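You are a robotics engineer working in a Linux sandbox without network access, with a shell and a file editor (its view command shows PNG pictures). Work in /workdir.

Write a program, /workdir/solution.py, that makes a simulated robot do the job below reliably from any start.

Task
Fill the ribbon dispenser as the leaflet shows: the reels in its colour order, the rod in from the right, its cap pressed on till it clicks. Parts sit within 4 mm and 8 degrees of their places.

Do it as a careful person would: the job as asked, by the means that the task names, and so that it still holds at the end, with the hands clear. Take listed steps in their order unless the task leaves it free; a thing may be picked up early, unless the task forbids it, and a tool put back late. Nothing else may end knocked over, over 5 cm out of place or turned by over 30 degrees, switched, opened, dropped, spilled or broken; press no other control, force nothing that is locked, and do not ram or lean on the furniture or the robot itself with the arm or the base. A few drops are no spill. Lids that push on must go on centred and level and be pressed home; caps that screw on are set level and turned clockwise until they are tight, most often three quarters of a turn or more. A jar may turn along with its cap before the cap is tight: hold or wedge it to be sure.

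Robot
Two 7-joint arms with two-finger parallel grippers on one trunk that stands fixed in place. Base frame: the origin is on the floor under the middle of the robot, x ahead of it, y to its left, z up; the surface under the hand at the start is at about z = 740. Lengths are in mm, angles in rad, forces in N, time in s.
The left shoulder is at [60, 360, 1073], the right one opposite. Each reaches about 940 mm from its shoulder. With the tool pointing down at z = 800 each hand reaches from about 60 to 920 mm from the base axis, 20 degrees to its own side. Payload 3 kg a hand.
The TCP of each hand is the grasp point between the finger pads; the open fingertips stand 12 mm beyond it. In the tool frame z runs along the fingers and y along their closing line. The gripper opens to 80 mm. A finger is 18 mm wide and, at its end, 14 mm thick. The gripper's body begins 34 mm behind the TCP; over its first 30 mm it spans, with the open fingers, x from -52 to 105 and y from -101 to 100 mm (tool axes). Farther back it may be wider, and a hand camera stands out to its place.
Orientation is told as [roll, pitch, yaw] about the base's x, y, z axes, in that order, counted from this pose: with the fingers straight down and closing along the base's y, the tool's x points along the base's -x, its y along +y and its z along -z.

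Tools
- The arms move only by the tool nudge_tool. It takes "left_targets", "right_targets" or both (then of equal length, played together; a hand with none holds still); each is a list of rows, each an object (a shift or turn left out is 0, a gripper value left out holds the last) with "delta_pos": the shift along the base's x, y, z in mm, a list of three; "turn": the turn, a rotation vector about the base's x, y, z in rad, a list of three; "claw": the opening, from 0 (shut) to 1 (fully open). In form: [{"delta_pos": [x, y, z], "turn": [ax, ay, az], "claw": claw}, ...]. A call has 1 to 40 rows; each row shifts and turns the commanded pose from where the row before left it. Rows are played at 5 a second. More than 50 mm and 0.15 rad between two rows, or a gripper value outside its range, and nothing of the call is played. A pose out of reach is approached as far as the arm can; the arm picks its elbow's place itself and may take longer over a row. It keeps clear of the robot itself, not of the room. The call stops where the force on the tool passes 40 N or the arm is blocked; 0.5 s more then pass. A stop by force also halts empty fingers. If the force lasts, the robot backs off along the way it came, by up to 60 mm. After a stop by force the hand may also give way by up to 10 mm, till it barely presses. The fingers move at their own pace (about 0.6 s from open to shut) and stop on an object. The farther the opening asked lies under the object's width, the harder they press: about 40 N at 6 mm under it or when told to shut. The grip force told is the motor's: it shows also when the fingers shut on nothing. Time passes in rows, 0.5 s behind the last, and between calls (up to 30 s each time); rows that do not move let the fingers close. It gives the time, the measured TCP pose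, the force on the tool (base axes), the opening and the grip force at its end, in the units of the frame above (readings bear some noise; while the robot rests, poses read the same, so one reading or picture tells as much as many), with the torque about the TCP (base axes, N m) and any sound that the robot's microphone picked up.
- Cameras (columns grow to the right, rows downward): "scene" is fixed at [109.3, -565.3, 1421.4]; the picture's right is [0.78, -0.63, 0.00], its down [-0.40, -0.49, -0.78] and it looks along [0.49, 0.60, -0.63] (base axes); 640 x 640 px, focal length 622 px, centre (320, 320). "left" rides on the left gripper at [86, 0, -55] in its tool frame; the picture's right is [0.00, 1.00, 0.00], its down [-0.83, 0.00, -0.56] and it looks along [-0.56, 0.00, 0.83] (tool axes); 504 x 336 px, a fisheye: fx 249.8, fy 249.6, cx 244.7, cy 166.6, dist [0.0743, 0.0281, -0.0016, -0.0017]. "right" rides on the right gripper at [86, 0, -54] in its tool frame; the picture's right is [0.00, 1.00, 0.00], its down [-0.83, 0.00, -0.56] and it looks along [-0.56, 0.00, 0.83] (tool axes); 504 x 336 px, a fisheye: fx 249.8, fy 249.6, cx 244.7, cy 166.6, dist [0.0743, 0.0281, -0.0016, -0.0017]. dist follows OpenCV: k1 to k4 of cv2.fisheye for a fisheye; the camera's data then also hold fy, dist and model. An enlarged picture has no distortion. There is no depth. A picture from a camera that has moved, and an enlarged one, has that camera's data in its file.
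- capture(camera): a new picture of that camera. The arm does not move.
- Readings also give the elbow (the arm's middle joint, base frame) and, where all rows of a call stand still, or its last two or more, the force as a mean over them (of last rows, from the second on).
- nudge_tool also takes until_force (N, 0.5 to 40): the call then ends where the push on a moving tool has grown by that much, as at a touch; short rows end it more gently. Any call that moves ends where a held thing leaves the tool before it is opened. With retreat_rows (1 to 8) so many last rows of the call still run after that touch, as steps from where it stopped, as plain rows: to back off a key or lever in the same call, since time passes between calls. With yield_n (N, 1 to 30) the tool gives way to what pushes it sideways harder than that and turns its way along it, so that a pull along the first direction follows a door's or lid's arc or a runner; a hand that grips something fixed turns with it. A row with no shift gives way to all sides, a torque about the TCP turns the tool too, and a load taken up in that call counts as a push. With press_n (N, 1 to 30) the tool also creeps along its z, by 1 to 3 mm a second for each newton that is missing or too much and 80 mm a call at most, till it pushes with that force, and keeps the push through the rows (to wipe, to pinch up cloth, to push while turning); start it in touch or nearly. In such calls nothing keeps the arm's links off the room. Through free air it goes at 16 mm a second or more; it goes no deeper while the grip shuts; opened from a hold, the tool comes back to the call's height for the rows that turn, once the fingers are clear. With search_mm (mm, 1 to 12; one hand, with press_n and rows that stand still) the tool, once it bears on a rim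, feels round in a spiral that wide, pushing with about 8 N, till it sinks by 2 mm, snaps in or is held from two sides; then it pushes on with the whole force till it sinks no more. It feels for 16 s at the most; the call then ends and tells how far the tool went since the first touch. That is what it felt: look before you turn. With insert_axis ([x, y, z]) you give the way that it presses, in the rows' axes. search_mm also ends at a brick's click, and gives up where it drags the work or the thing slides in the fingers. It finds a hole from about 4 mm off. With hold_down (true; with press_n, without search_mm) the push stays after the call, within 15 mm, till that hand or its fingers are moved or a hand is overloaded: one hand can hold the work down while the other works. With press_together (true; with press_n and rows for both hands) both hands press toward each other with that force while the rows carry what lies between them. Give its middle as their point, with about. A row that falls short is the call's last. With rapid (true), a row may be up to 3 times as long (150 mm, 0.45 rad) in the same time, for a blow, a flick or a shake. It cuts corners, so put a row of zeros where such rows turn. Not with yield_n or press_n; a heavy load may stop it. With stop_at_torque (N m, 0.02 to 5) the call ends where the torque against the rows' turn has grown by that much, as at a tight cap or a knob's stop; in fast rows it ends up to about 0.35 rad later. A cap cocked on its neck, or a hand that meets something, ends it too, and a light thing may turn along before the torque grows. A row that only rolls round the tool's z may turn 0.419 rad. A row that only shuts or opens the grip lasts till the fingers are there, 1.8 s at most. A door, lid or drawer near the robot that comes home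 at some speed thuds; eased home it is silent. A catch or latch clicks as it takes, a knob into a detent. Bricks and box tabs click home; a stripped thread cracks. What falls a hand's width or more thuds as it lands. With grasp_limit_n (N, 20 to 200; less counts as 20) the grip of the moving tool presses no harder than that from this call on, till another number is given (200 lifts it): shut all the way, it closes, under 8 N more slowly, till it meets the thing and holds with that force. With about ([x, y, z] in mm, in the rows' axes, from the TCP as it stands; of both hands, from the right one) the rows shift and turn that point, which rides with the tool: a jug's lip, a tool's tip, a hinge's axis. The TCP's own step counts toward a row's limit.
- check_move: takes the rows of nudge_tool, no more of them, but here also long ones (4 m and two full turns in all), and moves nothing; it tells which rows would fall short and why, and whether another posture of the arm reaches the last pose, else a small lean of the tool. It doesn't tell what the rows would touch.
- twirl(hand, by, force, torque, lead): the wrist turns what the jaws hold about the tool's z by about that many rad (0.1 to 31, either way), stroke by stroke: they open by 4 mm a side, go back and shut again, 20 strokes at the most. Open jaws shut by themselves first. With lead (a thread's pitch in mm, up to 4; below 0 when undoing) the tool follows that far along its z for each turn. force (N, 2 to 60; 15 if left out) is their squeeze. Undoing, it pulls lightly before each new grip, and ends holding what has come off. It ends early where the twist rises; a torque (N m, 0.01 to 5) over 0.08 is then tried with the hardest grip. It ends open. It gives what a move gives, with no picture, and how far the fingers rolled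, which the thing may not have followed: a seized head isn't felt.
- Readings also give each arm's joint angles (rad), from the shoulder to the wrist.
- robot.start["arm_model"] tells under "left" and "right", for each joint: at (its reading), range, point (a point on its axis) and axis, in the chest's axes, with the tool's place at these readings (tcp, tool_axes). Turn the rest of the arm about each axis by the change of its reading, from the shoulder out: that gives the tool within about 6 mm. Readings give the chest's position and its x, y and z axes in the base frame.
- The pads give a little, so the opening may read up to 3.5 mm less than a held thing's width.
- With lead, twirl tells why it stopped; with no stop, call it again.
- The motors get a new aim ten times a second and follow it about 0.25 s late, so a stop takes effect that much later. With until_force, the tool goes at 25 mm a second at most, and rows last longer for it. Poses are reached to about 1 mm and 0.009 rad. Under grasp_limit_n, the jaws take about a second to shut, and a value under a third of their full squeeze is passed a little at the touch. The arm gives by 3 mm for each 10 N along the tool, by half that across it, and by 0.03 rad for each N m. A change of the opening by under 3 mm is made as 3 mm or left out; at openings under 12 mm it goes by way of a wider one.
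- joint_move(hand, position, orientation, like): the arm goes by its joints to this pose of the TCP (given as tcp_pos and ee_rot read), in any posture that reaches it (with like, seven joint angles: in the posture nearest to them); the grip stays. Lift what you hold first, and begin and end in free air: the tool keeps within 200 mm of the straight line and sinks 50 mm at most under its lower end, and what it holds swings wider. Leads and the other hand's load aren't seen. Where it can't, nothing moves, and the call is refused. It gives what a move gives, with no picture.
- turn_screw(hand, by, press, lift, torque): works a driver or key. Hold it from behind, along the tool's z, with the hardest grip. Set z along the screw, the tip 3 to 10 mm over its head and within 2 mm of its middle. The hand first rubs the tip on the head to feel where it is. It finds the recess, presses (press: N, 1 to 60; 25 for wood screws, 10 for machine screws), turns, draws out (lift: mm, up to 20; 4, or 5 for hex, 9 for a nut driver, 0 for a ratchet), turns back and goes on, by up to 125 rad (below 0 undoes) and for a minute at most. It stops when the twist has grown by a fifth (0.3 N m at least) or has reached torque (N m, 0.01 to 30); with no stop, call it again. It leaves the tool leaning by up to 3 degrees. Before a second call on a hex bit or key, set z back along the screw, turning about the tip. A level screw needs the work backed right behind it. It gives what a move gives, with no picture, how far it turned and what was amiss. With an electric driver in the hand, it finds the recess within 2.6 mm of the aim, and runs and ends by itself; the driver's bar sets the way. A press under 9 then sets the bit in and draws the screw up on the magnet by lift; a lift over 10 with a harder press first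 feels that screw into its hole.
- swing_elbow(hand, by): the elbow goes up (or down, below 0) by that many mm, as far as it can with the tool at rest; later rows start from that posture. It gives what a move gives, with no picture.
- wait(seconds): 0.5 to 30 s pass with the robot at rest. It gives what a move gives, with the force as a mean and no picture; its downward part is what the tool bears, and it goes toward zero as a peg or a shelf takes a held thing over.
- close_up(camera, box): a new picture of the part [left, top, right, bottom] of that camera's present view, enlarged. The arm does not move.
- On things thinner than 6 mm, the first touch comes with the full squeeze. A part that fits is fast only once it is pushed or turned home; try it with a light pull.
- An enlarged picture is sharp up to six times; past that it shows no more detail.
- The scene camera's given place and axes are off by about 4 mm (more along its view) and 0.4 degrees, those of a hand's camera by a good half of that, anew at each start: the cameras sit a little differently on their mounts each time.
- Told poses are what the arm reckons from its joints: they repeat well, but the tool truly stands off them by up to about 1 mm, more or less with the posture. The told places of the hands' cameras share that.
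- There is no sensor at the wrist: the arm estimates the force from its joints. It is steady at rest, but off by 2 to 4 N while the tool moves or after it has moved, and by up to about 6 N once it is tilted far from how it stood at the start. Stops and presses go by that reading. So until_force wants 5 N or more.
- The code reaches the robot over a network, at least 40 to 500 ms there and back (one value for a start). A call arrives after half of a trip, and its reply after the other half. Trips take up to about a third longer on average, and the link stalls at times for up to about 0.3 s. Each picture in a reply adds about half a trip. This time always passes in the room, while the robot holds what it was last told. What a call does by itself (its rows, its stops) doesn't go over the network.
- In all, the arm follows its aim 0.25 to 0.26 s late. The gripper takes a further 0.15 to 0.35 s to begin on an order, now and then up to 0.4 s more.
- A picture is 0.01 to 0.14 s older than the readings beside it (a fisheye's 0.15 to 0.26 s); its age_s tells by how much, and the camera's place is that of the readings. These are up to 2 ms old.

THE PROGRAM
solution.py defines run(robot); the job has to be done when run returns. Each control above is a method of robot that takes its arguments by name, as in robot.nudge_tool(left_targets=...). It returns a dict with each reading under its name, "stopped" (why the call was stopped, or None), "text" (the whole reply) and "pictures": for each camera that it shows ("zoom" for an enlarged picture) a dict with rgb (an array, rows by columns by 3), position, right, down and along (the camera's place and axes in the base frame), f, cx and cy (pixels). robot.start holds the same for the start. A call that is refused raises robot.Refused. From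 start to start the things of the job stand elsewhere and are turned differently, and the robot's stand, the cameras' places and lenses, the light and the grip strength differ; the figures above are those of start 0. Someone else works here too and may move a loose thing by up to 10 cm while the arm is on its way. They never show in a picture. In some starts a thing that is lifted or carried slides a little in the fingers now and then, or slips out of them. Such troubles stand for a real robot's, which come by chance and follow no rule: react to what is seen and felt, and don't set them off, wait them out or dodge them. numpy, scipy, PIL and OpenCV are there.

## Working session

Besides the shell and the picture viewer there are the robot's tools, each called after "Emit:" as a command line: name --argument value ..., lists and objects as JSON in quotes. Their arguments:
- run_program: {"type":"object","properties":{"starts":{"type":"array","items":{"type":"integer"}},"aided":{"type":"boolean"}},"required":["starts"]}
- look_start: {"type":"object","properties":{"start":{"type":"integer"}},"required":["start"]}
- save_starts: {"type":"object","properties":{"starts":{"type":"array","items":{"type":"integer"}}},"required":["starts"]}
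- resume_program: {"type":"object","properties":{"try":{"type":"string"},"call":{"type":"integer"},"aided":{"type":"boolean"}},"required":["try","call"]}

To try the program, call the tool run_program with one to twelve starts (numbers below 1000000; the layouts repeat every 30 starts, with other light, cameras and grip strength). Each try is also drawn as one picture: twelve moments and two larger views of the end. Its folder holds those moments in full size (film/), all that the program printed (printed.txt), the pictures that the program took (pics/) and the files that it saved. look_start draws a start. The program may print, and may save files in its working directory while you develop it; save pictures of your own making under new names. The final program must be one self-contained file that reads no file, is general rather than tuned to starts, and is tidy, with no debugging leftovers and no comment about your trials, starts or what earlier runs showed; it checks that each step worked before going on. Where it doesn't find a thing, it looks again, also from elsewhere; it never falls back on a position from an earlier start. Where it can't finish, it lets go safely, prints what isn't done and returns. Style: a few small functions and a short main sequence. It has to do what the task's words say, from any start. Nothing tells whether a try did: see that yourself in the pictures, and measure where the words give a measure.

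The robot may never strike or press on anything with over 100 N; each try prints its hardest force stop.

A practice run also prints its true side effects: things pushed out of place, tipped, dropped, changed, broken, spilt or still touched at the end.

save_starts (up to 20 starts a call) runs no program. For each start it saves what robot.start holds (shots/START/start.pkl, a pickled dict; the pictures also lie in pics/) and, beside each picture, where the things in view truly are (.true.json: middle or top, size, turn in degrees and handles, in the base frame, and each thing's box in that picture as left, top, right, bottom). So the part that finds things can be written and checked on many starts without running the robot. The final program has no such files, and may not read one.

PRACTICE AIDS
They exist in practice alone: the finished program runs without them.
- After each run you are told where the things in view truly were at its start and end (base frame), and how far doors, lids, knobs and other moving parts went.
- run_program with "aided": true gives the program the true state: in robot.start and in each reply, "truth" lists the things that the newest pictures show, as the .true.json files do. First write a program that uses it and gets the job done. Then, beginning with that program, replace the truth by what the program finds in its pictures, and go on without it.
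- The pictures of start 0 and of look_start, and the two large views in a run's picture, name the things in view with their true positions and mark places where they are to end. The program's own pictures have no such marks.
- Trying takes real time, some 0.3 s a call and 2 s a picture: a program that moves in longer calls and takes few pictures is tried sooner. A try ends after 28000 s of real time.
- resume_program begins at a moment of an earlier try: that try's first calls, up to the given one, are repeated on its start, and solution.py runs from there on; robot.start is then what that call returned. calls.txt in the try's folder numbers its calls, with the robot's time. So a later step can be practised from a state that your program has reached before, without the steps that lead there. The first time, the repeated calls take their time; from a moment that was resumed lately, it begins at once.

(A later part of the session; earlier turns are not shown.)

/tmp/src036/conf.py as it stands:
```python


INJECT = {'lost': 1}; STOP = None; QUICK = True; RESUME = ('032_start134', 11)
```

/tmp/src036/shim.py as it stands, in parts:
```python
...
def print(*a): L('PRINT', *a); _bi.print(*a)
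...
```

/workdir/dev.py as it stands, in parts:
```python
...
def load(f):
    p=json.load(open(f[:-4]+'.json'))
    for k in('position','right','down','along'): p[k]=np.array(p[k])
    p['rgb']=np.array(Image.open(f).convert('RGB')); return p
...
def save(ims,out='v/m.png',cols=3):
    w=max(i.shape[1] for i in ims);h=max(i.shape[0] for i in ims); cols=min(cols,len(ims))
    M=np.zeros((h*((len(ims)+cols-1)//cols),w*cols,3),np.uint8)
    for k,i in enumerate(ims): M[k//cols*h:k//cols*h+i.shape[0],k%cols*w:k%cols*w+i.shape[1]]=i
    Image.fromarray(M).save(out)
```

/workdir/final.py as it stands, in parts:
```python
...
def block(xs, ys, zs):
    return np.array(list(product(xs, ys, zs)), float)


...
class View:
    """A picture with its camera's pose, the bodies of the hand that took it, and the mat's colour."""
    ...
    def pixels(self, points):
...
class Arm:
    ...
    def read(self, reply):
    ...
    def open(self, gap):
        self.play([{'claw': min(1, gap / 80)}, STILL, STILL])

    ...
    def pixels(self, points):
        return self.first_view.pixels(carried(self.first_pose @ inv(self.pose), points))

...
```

View /workdir/v/m2.png

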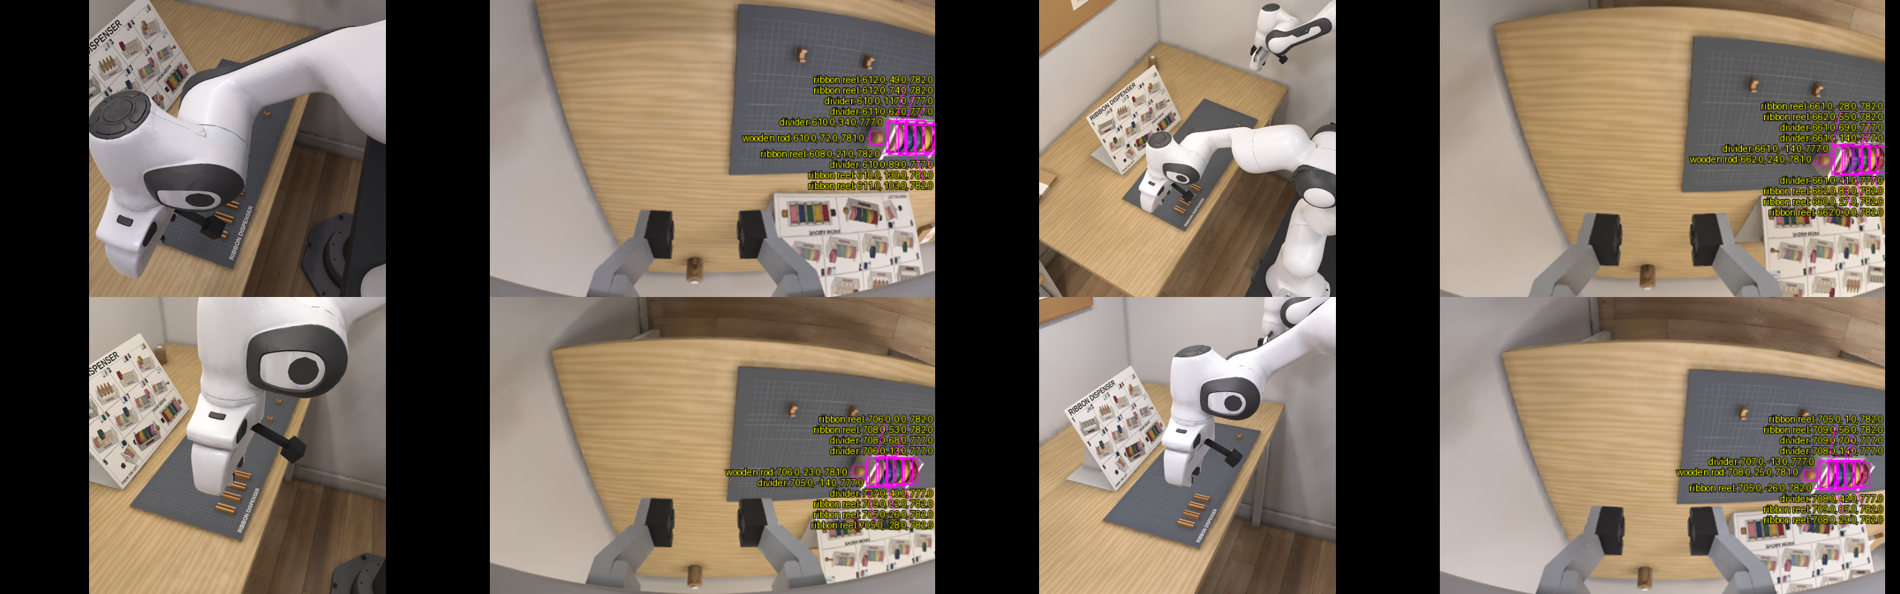

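```bash
cd /workdir && python3 - <<'E'
from PIL import Image
import glob
rows=[]
for s in (301,319,322,325):
    P=sorted(glob.glob(f'runs/040_start{s}/pics/*.png'),key=lambda p:int(p.split('/')[-1].split('_')[0]))
    print(s,[p.split('/')[-1] for p in P[-4:]], sorted(glob.glob(f'runs/040_start{s}/film/*'))[-3:])
    rows.append([Image.open(p).convert('RGB').resize((300,300)) for p in P[-3:]]+[Image.open(p).convert('RGB').resize((300,300)) for p in sorted(glob.glob(f'runs/040_start{s}/film/*'))[-2:]])
M=Image.new('RGB',(1500,1200))
for j,r in enumerate(rows):
    for i,im in enumerate(r): M.paste(im,(300*i,300*j))
M.save('v/m2.png')
E
tail -25 runs/040_start301/calls.txt; ls runs/040_start304/pics | grep png | sort -n | tail -70 | tr '\n' ' '
```

```text
301 ['585_zoom.png', '589_zoom.png', '600_zoom.png', '601_zoom.png'] ['runs/040_start301/film/09_648s.png', 'runs/040_start301/film/10_757s.png', 'runs/040_start301/film/11_871s.png']
319 ['578_zoom.png', '583_zoom.png', '590_zoom.png', '591_zoom.png'] ['runs/040_start319/film/09_738s.png', 'runs/040_start319/film/10_862s.png', 'runs/040_start319/film/11_957s.png']
322 ['740_zoom.png', '744_zoom.png', '755_zoom.png', '756_zoom.png'] ['runs/040_start322/film/09_933s.png', 'runs/040_start322/film/10_1156s.png', 'runs/040_start322/film/11_1301s.png']
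325 ['583_zoom.png', '587_zoom.png', '599_zoom.png', '600_zoom.png'] ['runs/040_start325/film/09_768s.png', 'runs/040_start325/film/10_851s.png', 'runs/040_start325/film/11_945s.png']
546 830.6 s nudge_tool
547 831.8 s nudge_tool
548 833.0 s nudge_tool
549 834.8 s nudge_tool
550 834.8 s close_up
551 835.0 s close_up
552 836.4 s nudge_tool
553 837.6 s nudge_tool
554 838.8 s nudge_tool
555 839.9 s nudge_tool
556 845.5 s nudge_tool
557 846.9 s nudge_tool
558 848.3 s nudge_tool
559 849.6 s nudge_tool
560 851.0 s nudge_tool
561 852.4 s nudge_tool
562 853.8 s nudge_tool
563 855.3 s nudge_tool
564 856.7 s nudge_tool
565 858.3 s nudge_tool
566 859.6 s nudge_tool
567 861.8 s nudge_tool
568 866.0 s joint_move
569 868.2 s nudge_tool
570 870.7 s joint_move
427_zoom.png 433_zoom.png 443_zoom.png 450_zoom.png 454_zoom.png 464_zoom.png 465_zoom.png 474_zoom.png 475_zoom.png 480_zoom.png 483_zoom.png 491_zoom.png 492_zoom.png 493_zoom.png 499_zoom.png 500_zoom.png 506_zoom.png 507_zoom.png 513_zoom.png 514_zoom.png 520_zoom.png 521_zoom.png 525_zoom.png 526_zoom.png 532_zoom.png 533_zoom.png 538_zoom.png 539_zoom.png 545_zoom.png 546_zoom.png 552_zoom.png 558_zoom.png 563_zoom.png 567_zoom.png 573_zoom.png 576_zoom.png 577_zoom.png 585_zoom.png 601_zoom.png 604_zoom.png 607_zoom.png 610_zoom.png 613_left.png 619_left.png 622_left.png 627_left.png 630_left.png 635_right.png 640_zoom.png 649_zoom.png 654_zoom.png 660_zoom.png 668_zoom.png 674_zoom.png 681_zoom.png 683_zoom.png 695_zoom.png 700_zoom.png 706_zoom.png 708_zoom.png 720_zoom.png 724_zoom.png 736_zoom.png 746_zoom.png 753_zoom.png 762_zoom.png 763_zoom.png 767_zoom.png 772_zoom.png 773_zoom.png 
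```

View /workdir/v/m2.png

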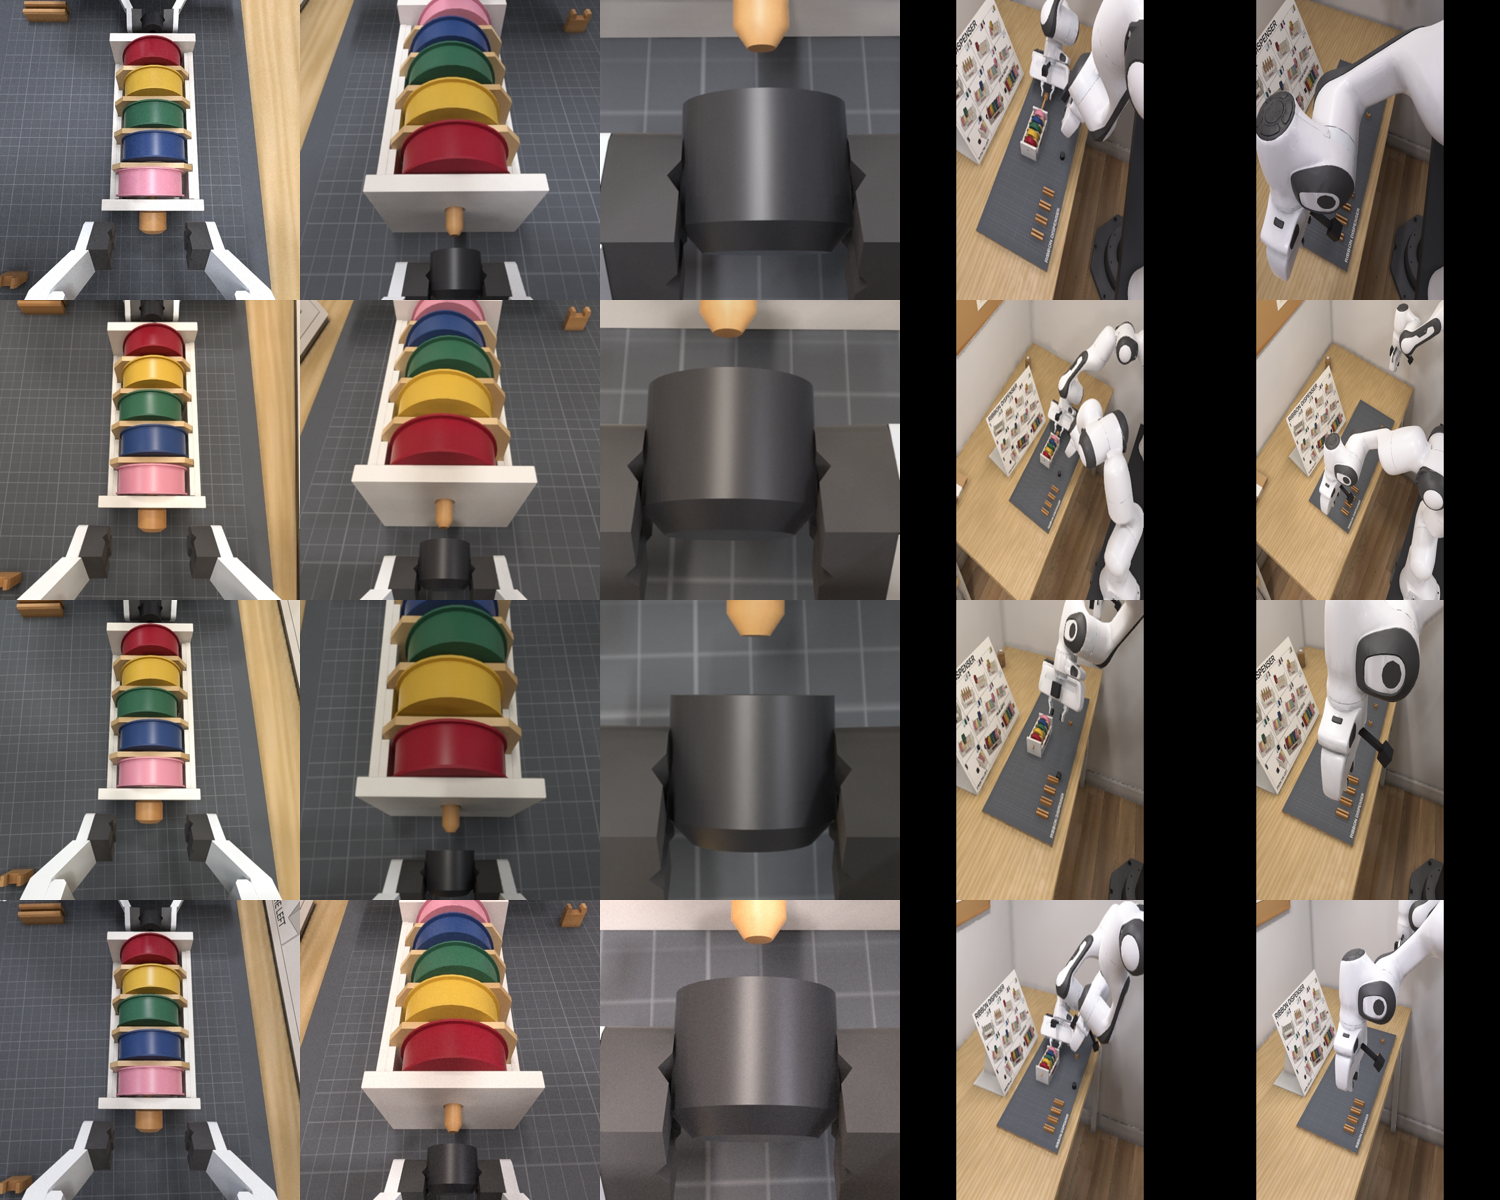

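```bash
cd /workdir && python3 - <<'E'
from PIL import Image, ImageDraw
import glob
def mont(s,lo,hi,out):
    P=[p for p in sorted(glob.glob(f'runs/040_start{s}/pics/*.png'),key=lambda p:int(p.split('/')[-1].split('_')[0])) if lo<=int(p.split('/')[-1].split('_')[0])<=hi]
    n=8; w=230
    M=Image.new('RGB',(n*w,((len(P)+n-1)//n)*w))
    for k,p in enumerate(P):
        im=Image.open(p).convert('RGB'); im.thumbnail((w,w)); ImageDraw.Draw(im).text((3,3),p.split('/')[-1],fill=(255,255,0))
        M.paste(im,((k%n)*w,(k//n)*w))
    M.save(out)
mont(304,563,780,'v/m2.png')
mont(322,560,760,'v/m3.png')
E
sed -n 545,727p runs/040_start304/calls.txt | awk '{printf "%s:%s ", $1, substr($4,1,5)}'; echo; cat src/conf.py; cat build.sh; ls src
```

```text
545:nudge 546:close 547:check 548:nudge 549:close 550:check 551:nudge 552:close 553:check 554:nudge 555:close 556:check 557:nudge 558:captu 559:nudge 560:joint 561:check 562:nudge 563:captu 564:check 565:nudge 566:captu 567:nudge 568:joint 569:check 570:nudge 571:captu 572:check 573:nudge 574:captu 575:nudge 576:joint 577:check 578:nudge 579:captu 580:check 581:nudge 582:nudge 583:close 584:nudge 585:nudge 586:nudge 587:nudge 588:nudge 589:nudge 590:nudge 591:nudge 592:close 593:nudge 594:nudge 595:nudge 596:nudge 597:close 598:nudge 599:joint 600:check 601:nudge 602:nudge 603:close 604:nudge 605:joint 606:nudge 607:joint 608:check 609:nudge 610:close 611:nudge 612:joint 613:check 614:nudge 615:nudge 616:close 617:nudge 618:nudge 619:nudge 620:nudge 621:nudge 622:nudge 623:close 624:nudge 625:close 626:nudge 627:nudge 628:nudge 629:nudge 630:nudge 631:joint 632:nudge 633:joint 634:check 635:nudge 636:close 637:check 638:check 639:nudge 640:nudge 641:close 642:nudge 643:nudge 644:nudge 645:nudge 646:nudge 647:close 648:nudge 649:close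 650:nudge 651:nudge 652:nudge 653:nudge 654:nudge 655:joint 656:nudge 657:joint 658:check 659:nudge 660:close 661:check 662:nudge 663:nudge 664:close 665:nudge 666:nudge 667:nudge 668:nudge 669:nudge 670:nudge 671:nudge 672:nudge 673:nudge 674:nudge 675:nudge 676:close 677:nudge 678:nudge 679:nudge 680:nudge 681:joint 682:nudge 683:joint 684:check 685:nudge 686:close 687:nudge 688:joint 689:check 690:nudge 691:nudge 692:close 693:nudge 694:nudge 695:nudge 696:nudge 697:nudge 698:nudge 699:nudge 700:nudge 701:close 702:close 703:nudge 704:nudge 705:nudge 706:close 707:nudge 708:nudge 709:nudge 710:nudge 711:close 712:close 713:nudge 714:nudge 715:nudge 716:nudge 717:nudge 718:nudge 719:nudge 720:nudge 721:nudge 722:nudge 723:nudge 724:nudge 725:joint 726:nudge 727:joint 


INJECT = {'divider': .05, 'reel': .02, 'reelflat': .03, 'cap': .12, 'rod': .15}; STOP = None; QUICK = True
#!/bin/bash
cd /workdir
cat src/p1.py src/p2.py src/p3.py src/p4.py src/p5.py > final.py
if [ "$1" = final ]; then cp final.py solution.py; else cat final.py src/conf.py src/shim.py > solution.py; fi
python -c "import ast;ast.parse(open('solution.py').read())"; wc -l final.py
conf.py
p1.py
p2.py
p3.py
p4.py
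p5.py
shim.py
```

View /workdir/v/m2.png

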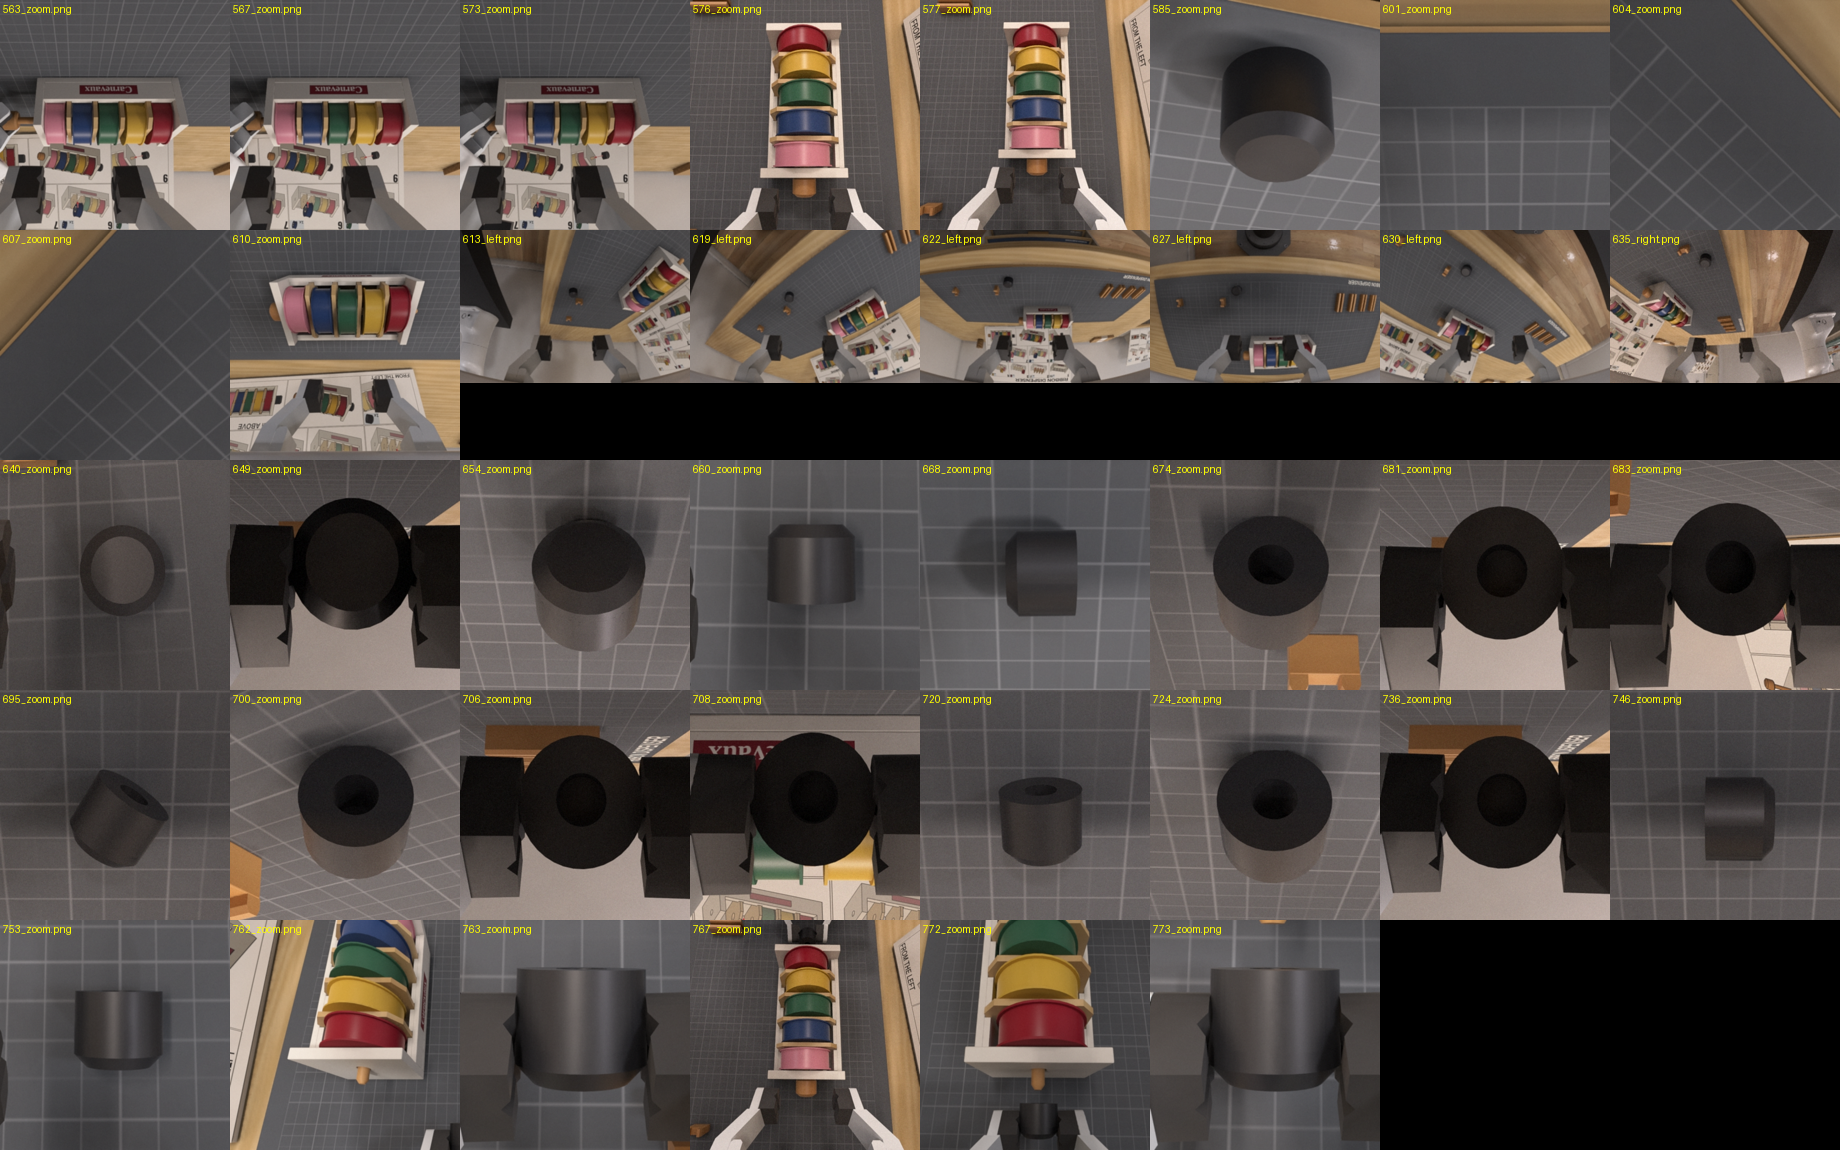

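View /workdir/v/m3.png

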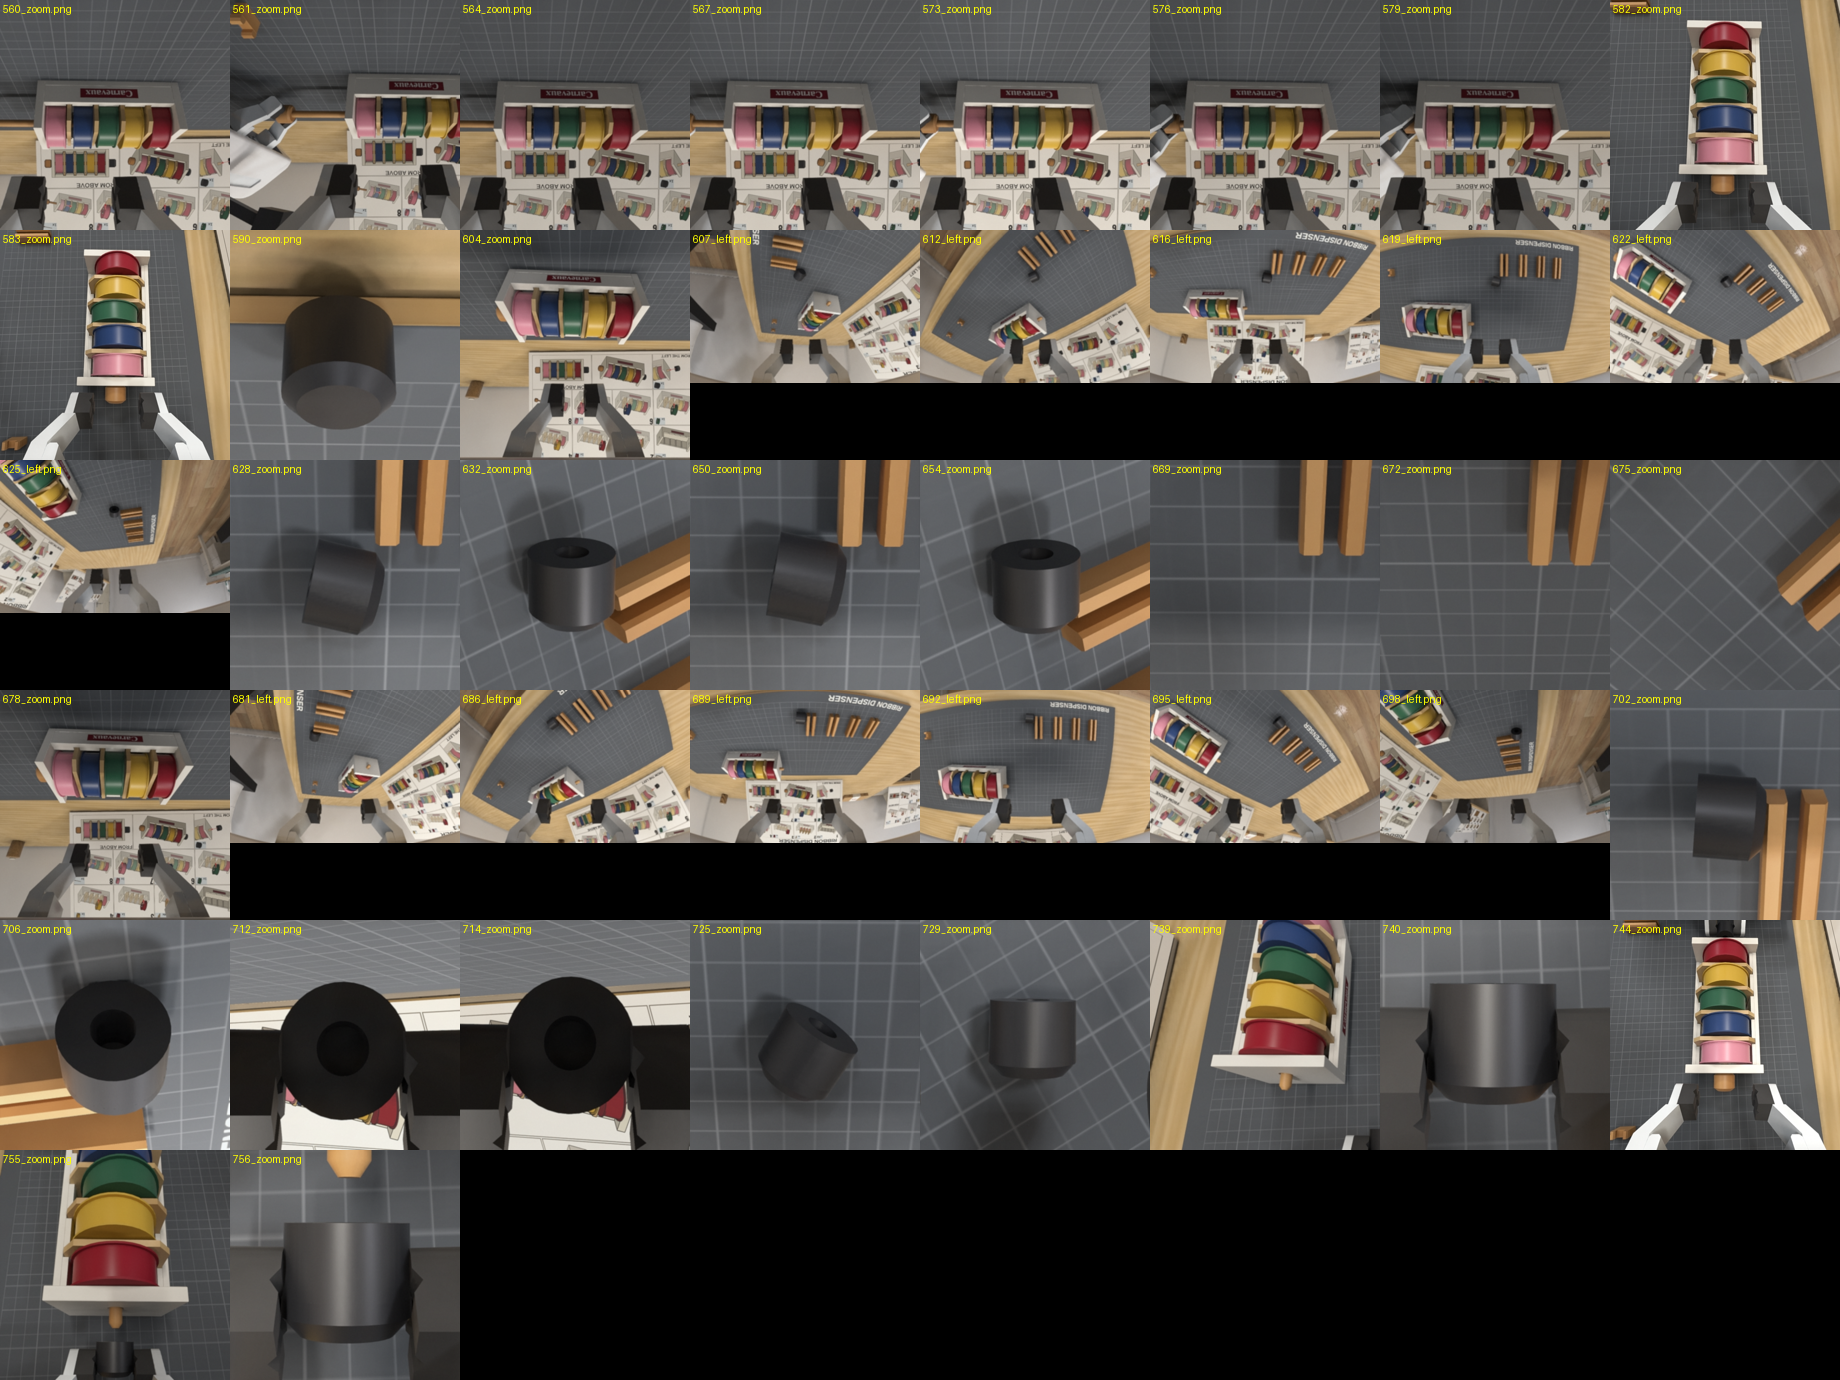

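```bash
cd /workdir && cat src/shim.py | head -120; cat ov.py | head -40; cat runs/040_start322/pics/628_zoom.json; ls runs/040_start322/pics | grep png | sort -n | head -50 | tr '\n' ' '
```

```text
# ======================= dev shim
import sys as _sys, time as _time, os as _os, pickle as _pk, builtins as _bi, traceback as _tb
np.set_printoptions(precision=1, suppress=True, linewidth=250)
_log = open('log.txt', 'w', buffering=1); _st = dict(t=0, truth=[], n=0, pic=0, bench=None); _t0 = _time.time()
def L(*a): _bi.print('[%d t%.0f cpu%.0f]' % (_st['n'], _st['t'], _time.process_time()), *a, file=_log)
def print(*a): L('PRINT', *a); _bi.print(*a)
_moves = []; _rng = np.random.default_rng(int(_time.time() * 1e6) % 2**31)
class _R:
    def __init__(s, r): s.r = r; s.start = r.start; s.Refused = r.Refused
    def __getattr__(s, k):
        def f(**kw):
            b = _st['bench']
            if k == 'nudge_tool' and b and _st.get('travel'):
                for arm in b.arms:
                    p = arm.held; key = arm.name + '_targets'
                    if p and key in kw and not getattr(p, 'dropped', 0) and len(kw[key]) > 5 and _rng.random() < INJECT.get(p.name.split()[-1] + ('' if p.name[-4:] != 'reel' or arm.gap < 30 else 'flat'), 0):
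                        p.dropped = 1; rows = kw[key]; i = _rng.integers(0, len(rows) - 3)
                        r = s.r.nudge_tool(**{key: rows[:i] + [dict(rows[i], claw=min(1, (arm.gap + 8) / 80))] + rows[i + 1:i + 3]}); _st['n'] += 1
                        L('INJECT', p.name, 'row', i, 'of', len(rows), 'hand in box frame', carried(inv(b.box.pose), r[arm.name + '_tcp_pos']), [l for l in r['text'].split('\n') if 'heard' in l])
                        kw = {key: [{'claw': 0}] + 4 * [STILL]}
            r = getattr(s.r, k)(**kw); _st['n'] += 1; _st['t'] = r.get('t', _st['t'])
            for h in ('left', 'right'):
                if k == 'nudge_tool' and h + '_targets' in kw: _moves.append((_st['n'], h, kw[h + '_targets'], r[h + '_tcp_pos'], r[h + '_ee_rot'], r['stopped'], 'until_force' in kw, r[h + '_contact_force'], r[h + '_finger_gap'], r[h + '_elbow'], r[h + '_joint angles']))
            if k == 'joint_move': L('untwist', kw['hand'], [m[10] for m in _moves if m[1] == kw['hand']][-1], r[kw['hand'] + '_joint angles'], r['stopped'])
            if INJECT.get('deaf'): r['text'] = r['text'].replace('snap', 'xxx').replace('click', 'xxx')
            if r.get('truth'): _st['truth'] = r['truth']
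            if k in ('capture', 'close_up'): _st['pic'] = _st['n']
            x = [l for l in r['text'].split('\n') if any(w in l for w in ('heard', 'stopped', 'reach', 'short')) and 'every row is in reach' not in l]
            if x: L(k, [a for a in kw if 'targets' in a], ' | '.join(y[:110] for y in x), *[(h, r.get(h + '_tcp_pos'), r.get(h + '_contact_force'), r.get(h + '_finger_gap')) for h in ('left', 'right') if h + '_targets' in kw])
            return r
        return f
_NM = {BOX: 'ribbon dispenser', LEAFLET: 'ribbon dispenser leaflet', ROD: 'wooden rod', CAP: 'end cap', DIVIDER: 'divider', REEL: 'ribbon reel'}
def _err(shape, pose):
    c = carried(pose, shape.middle); T = [t for t in _st['truth'] if t['name'] == _NM[shape]]
    if not T: return ''
    t = min(T, key=lambda t: norm(c - t['centre'])); return 'err %s (y%s t%s)' % (c - t['centre'], t['yaw'], t['tilt'])
_fits = []; _refine = refine; _saved = []
def refine(view, shape, tint, pose, spread, bodies=(), axes=np.eye(3)):
    p, q = _refine(view, shape, tint, pose, spread, bodies, axes); _fits.append((view, shape, tint, pose, p, q, spread, list(bodies), axes)); return p, q
def _report(tag):
    if not _fits: return
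    view, shape, tint, p0, p, q, spread, bodies, axes = max(_fits, key=lambda f: f[5]); n = getattr(view, 'n', 0)
    L(tag, 'pic', n, _NM[shape].split()[-1], tint, 'q', ' '.join('%.2f' % f[5] for f in _fits[:1] + sorted(_fits[1:], key=lambda f: -f[5])[:3]), 'at', figures(p), 'moved %.1f' % apart(shape, p, p0), _err(shape, p))
    names = {id(v): k for k, v in globals().items() if isinstance(v, Shape)}; names.update({id(f): 'FINGERS[%d]' % k for k, f in enumerate(FINGERS)})
    _saved.append(dict(tag=tag, n=n, shape=names[id(shape)], tint=tint, p0=_fits[0][3], p=p, q=q, spread=_fits[0][6], axes=axes, mount=inv(view.told) @ view.camera, grey=view.grey0,
                       bodies=[(names[id(a)], b) for a, b in bodies], hand=[(names[id(a)], b) for a, b in view.bodies], truth=_st['truth']))
    _fits.clear()
_look = Arm.look
def _look2(s, *a):
    _report('fit'); v = _look(s, *a); v.n = _st['pic']; v.grey0 = s.grey; return v
Arm.look = _look2
def _wrap(owner, name, before=None, after=None):
    f = owner[name] if isinstance(owner, dict) else getattr(owner, name)
    def g(*a, **k):
        if before: before(*a)
        try: r = f(*a, **k)
        except Mishap as m:
            _report(name); L('MISHAP in', name, m); raise
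        if after: after(r, *a)
        return r
    owner.__setitem__(name, g) if isinstance(owner, dict) else setattr(owner, name, g)
G = globals()
_wrap(Bench, 'watch', after=lambda r, b, arm, part: _report('watch ' + arm.name + (' ok' if r else ' FAIL')))
_wrap(Bench, 'likenesses', after=lambda r, b, v, part, *a: (_report('search') if len(a) < 2 or a[1] > 30 else None))
_wrap(Bench, 'find_fallen', after=lambda r, b, part: (_fits.clear(), L('FALLEN', r, figures(inv(b.box.pose) @ part.pose), _err(part.shape, part.pose))))
_tumbles = tumbles; _cases = []
def tumbles(views, bodies, mat, shape, tint, near):
    names = {id(v): k for k, v in globals().items() if isinstance(v, Shape)}; names.update({id(f): 'FINGERS[%d]' % k for k, f in enumerate(FINGERS)})
    _cases.append(dict(views=[dict(n=v.n, mount=inv(v.told) @ v.camera, grey=v.grey0, hand=[(names[id(a)], b) for a, b in v.bodies]) for v in views], bodies=[(names[id(a)], b) for a, b in bodies], shape=names[id(shape)], tint=tint, near=near, mat=mat.corners, truth=_st['truth']))
    _pk.dump(_cases, open('cases.pkl', 'wb'))
    return _tumbles(views, bodies, mat, shape, tint, near)
_wrap(Bench, 'locate', before=lambda b, part, *a: L('locate', part.name))
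_wrap(Bench, '__init__', after=lambda r, b, *a: _st.update(bench=b))
_wrap(G, 'check_hold', after=lambda r, b, arm: (_report('hold'), L('  grip', figures(inv(arm.held.local)), 'gap', arm.gap)))
_wrap(G, 'calibrate', after=lambda r, b, arm: (_report('fit'), L('mount', arm.name, figures(arm.mount), 'grey', arm.grey, 'box', figures(b.box.pose))))
_wrap(G, 'read_order', after=lambda r, b: L('order', r))
_wrap(G, 'mat_in', after=lambda r, v: L('mat', r.corners[::2, :2].tolist()))
def _names():
    names = {id(v): k for k, v in globals().items() if isinstance(v, Shape)}; return names
_states = []
def _state(b, part, goal):
    _states.append(dict(n=_st['n'], parts=[(p.pose, p.known, p.carrier is b.box) for p in b.parts], part=b.parts.index(part), goal=goal, mat=b.mat.corners,
        holders=[(_names()[id(a)], p) for a, p in b.holders], arms=[(a.pose, a.home, a.gap) for a in b.arms]))
    _pk.dump(_states, open('states.pkl', 'wb'))
_wrap(G, 'plan', before=_state, after=lambda r, b, part, goal: L('PLAN', part.name, r[0].name, 'hand', figures(hand_for(b, part, part.pose, r[1])[0]), 'to', figures(r[2] @ r[1]), 'final' if r[2] is goal else 'regrasp', 'w %.0f' % part.width(r[1])))
_wrap(G, 'take', after=lambda r, b, arm, part, grip: L('took', part.name, 'gap', arm.gap, figures(arm.pose)))
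_wrap(G, 'release', before=lambda arm, *a: (_report('fit'), L('release', figures(arm.pose), 'F', arm.force)))
_wrap(G, 'fit', after=lambda r, b, part, seat, f: L('SEATED', part.name, figures(part.local), 'apart %.1f' % apart(part.shape, part.local, seat)))
_wrap(G, 'squeeze', after=lambda r, b, step: L('squeeze', step, *[(a.pose[:3, 3], a.force) for a in b.arms]))
_wrap(Arm, 'aim', after=lambda r, arm, hand, point=(0, 0, 0): L('  aim', carried(arm.pose, point) - carried(hand, point), figures(inv(hand) @ arm.pose)[3:]))
_wrap(Arm, 'feel', after=lambda r, arm, hand, *a: L('  feel left %.1f' % r, (arm.pose - hand)[:3, 3], 'F', arm.force))
_travel = Bench.travel
def _travel2(*a):
    _st['travel'] = 1
    try: return _travel(*a)
    finally: _st['travel'] = 0
Bench.travel = _travel2
_fit0 = fit
def fit(bench, part, *a):
    if STOP and STOP in part.name: raise KeyboardInterrupt
    try: return _fit0(bench, part, *a)
    except Mishap as m:
        if 'cannot be found' in str(m) and QUICK: raise KeyboardInterrupt
        raise
_wrap(G, 'watch_rod', after=lambda r, *a: _report('rod'))
def _resume(robot):
    import re
    name, k = RESUME; st = _pk.load(open(f'/workdir/runs/{name}/states.pkl', 'rb'))[k]
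    robot.start = dict(robot.start, pictures={h: robot.capture(camera=h)['pictures'][h] for h in ('left', 'right')})
    b = Bench(robot)
    for p, (pose, known, inbox) in zip(b.parts, st['parts']): p.place(pose, b.box if inbox else None, known)
    b.mat = Shape([st['mat']], spacing=2000); b.holders = [(eval(a), p) for a, p in st['holders']]
    text = open(f'/workdir/runs/{name}/log.txt').read()
    for a, (pose, home, gap) in zip(b.arms, st['arms']):
        m = re.search(r'mount %s \[(.*?)\] grey \[(.*?)\]' % a.name, text)
        a.home, a.mount, a.grey = home, frame(*map(float, m[1].split())), np.array(m[2].split(), float)
    b.active = max(b.arms, key=lambda a: norm(a.pose - a.home))
    part = b.parts[st['part']]; part.handled = True
"""ov.py RUN n n n ... : overlays of logged fits"""
import sys,pickle,glob,json
from dev import save,load
exec(open('/workdir/final.py').read())
np.set_printoptions(precision=2,suppress=True,linewidth=200)
def fits(run): return pickle.load(open(glob.glob(f'/workdir/runs/{run}/fits.pkl')[0],'rb'))
def picfile(run,n):
    d=glob.glob(f'/workdir/runs/{run}')[0]
    calls=[int(l.split()[0]) for l in open(d+'/calls.txt') if l.split()[-1] in('capture','close_up')]
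    files=sorted((f for f in glob.glob(d+'/pics/*.png') if '/000_' not in f),key=lambda f:int(f.split('/')[-1].split('_')[0]))
    return files[calls.index(n)]
def viewof(run,f):
    v=View(load(picfile(run,f['n'])),f['mount'],f['grey'],[(eval(a),b) for a,b in f['hand']]); return v
def bod(f): return [(eval(a),b) for a,b in f['bodies']]
def draw(view,shape,pose,bodies=(),k=1,tint='white'):
    im=cv2.resize(view.lens['rgb'],None,fx=k,fy=k,interpolation=cv2.INTER_CUBIC)
    e=Edges(view,shape,tint,pose,bodies)
    for u,o in zip((e.pixels+.5)*k-.5,e.outline): cv2.circle(im,tuple((u*16).astype(int)),16,(0,255,0) if o else (255,0,255),-1,cv2.LINE_AA,4)
    return im
if __name__=='__main__':
    run=sys.argv[1]; F=fits(run); ims=[]
    for n in map(int,sys.argv[2:]):
        ff=[f for f in F if f['n']==n]
        if not ff: ims.append(load(picfile(run,n))['rgb']); continue
        f=ff[-1]; im=draw(viewof(run,f),eval(f['shape']),f['p'],bod(f))
        cv2.putText(im,'%d %s %.2f'%(n,f['shape'],f['q']),(4,16),0,.55,(255,0,0),2); ims.append(im)
    save(ims,'/workdir/v/m.png',3)
{"position": [560.2, 163.2, 923.5], "right": [0.0005, 1.0, -0.0024], "down": [0.8269, 0.001, 0.5624], "along": [0.5624, -0.0023, -0.8269], "f": 1407.6, "cx": 255.8, "cy": 608.9, "age_s": 0.198}000_left.png 000_right.png 000_scene.png 002_right.png 005_left.png 006_left.png 007_right.png 013_zoom.png 019_left.png 020_zoom.png 023_zoom.png 027_zoom.png 031_zoom.png 034_zoom.png 041_right.png 042_zoom.png 045_zoom.png 049_zoom.png 052_zoom.png 056_zoom.png 060_right.png 061_zoom.png 067_left.png 071_left.png 074_left.png 081_right.png 087_zoom.png 088_zoom.png 090_zoom.png 091_zoom.png 097_zoom.png 104_zoom.png 107_zoom.png 114_zoom.png 120_zoom.png 126_zoom.png 129_zoom.png 136_zoom.png 148_zoom.png 149_zoom.png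 157_zoom.png 158_zoom.png 162_zoom.png 174_zoom.png 175_zoom.png 181_zoom.png 182_zoom.png 187_zoom.png 199_zoom.png 200_zoom.png 
```

```bash
cd /workdir && cat dev.py | head -30; cat > r1.py <<'E'
import sys
from dev import save,load
exec(open('/workdir/final.py').read())
ims=[]
for name in '669_zoom','672_zoom','702_zoom','632_zoom','689_left','692_left':
    v=View(load(f'runs/040_start322/pics/{name}.png'))
    for z in (760,):
        xs,ys=np.arange(530,680,.25),np.arange(120,240,.25)
        g=block(xs,ys,(z,))
        p=v.pixels(g).reshape(len(xs),len(ys),2).astype(np.float32)
        im=cv2.remap(v.lens['rgb'],p,None,cv2.INTER_LINEAR)
        for k in range(0,len(xs),40): im[k,::3]=(0,255,255)
        for k in range(0,len(ys),40): im[::3,k]=(0,255,255)
        ims.append(im)
from PIL import Image
Image.fromarray(np.vstack([np.hstack(ims[:3]),np.hstack(ims[3:])])).save('v/m2.png')
E
python3 r1.py
```

```text
import json,glob,numpy as np,cv2
from PIL import Image
from scipy.spatial.transform import Rotation as Rot
from scipy.optimize import least_squares
from scipy import ndimage as ndi
def V(*a): return np.array(a,float)
def load(f):
    p=json.load(open(f[:-4]+'.json'))
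    for k in('position','right','down','along'): p[k]=np.array(p[k])
    p['rgb']=np.array(Image.open(f).convert('RGB')); return p
def mounted(p,m):
    A=np.array([p['right'],p['down'],p['along']]).T
    q=dict(p); q['position']=p['position']+A@m[:3]; A=A@Rot.from_rotvec(np.array(m[3:6])/100).as_matrix()
    q['right'],q['down'],q['along']=A.T; return q
def proj(p,P):
    q=(np.asarray(P)-p['position'])@np.array([p['right'],p['down'],p['along']]).T
    return q[...,:2]/q[...,2:]*p['f']+[p['cx']-.5,p['cy']-.5]
def ortho(p,o,ex,ey,w,h,s=6,grid=5):
    u,v=np.meshgrid((np.arange(int(2*w*s))+.5)/s-w,(np.arange(int(2*h*s))+.5)/s-h)
    uv=proj(p,o+u[...,None]*np.array(ex)+v[...,None]*np.array(ey)).astype(np.float32)
    im=cv2.remap(p['rgb'],uv[...,0],uv[...,1],cv2.INTER_CUBIC)
    if grid:
        for a in np.arange(-(w//grid)*grid,w,grid):
            x=int((a+w)*s); cv2.line(im,(x,0),(x,8),(255,0,0),1)
            if a%(2*grid)==0: cv2.putText(im,'%d'%a,(x-8,20),0,.35,(255,0,0),1)
        for b in np.arange(-(h//grid)*grid,h,grid):
            y=int((b+h)*s); cv2.line(im,(0,y),(8,y),(255,0,0),1)
            if b%(2*grid)==0: cv2.putText(im,'%d'%b,(10,y+4),0,.35,(255,0,0),1)
            for a in np.arange(-(w//grid)*grid,w,grid): im[y,int((a+w)*s)]=(255,0,0)
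    return im
```

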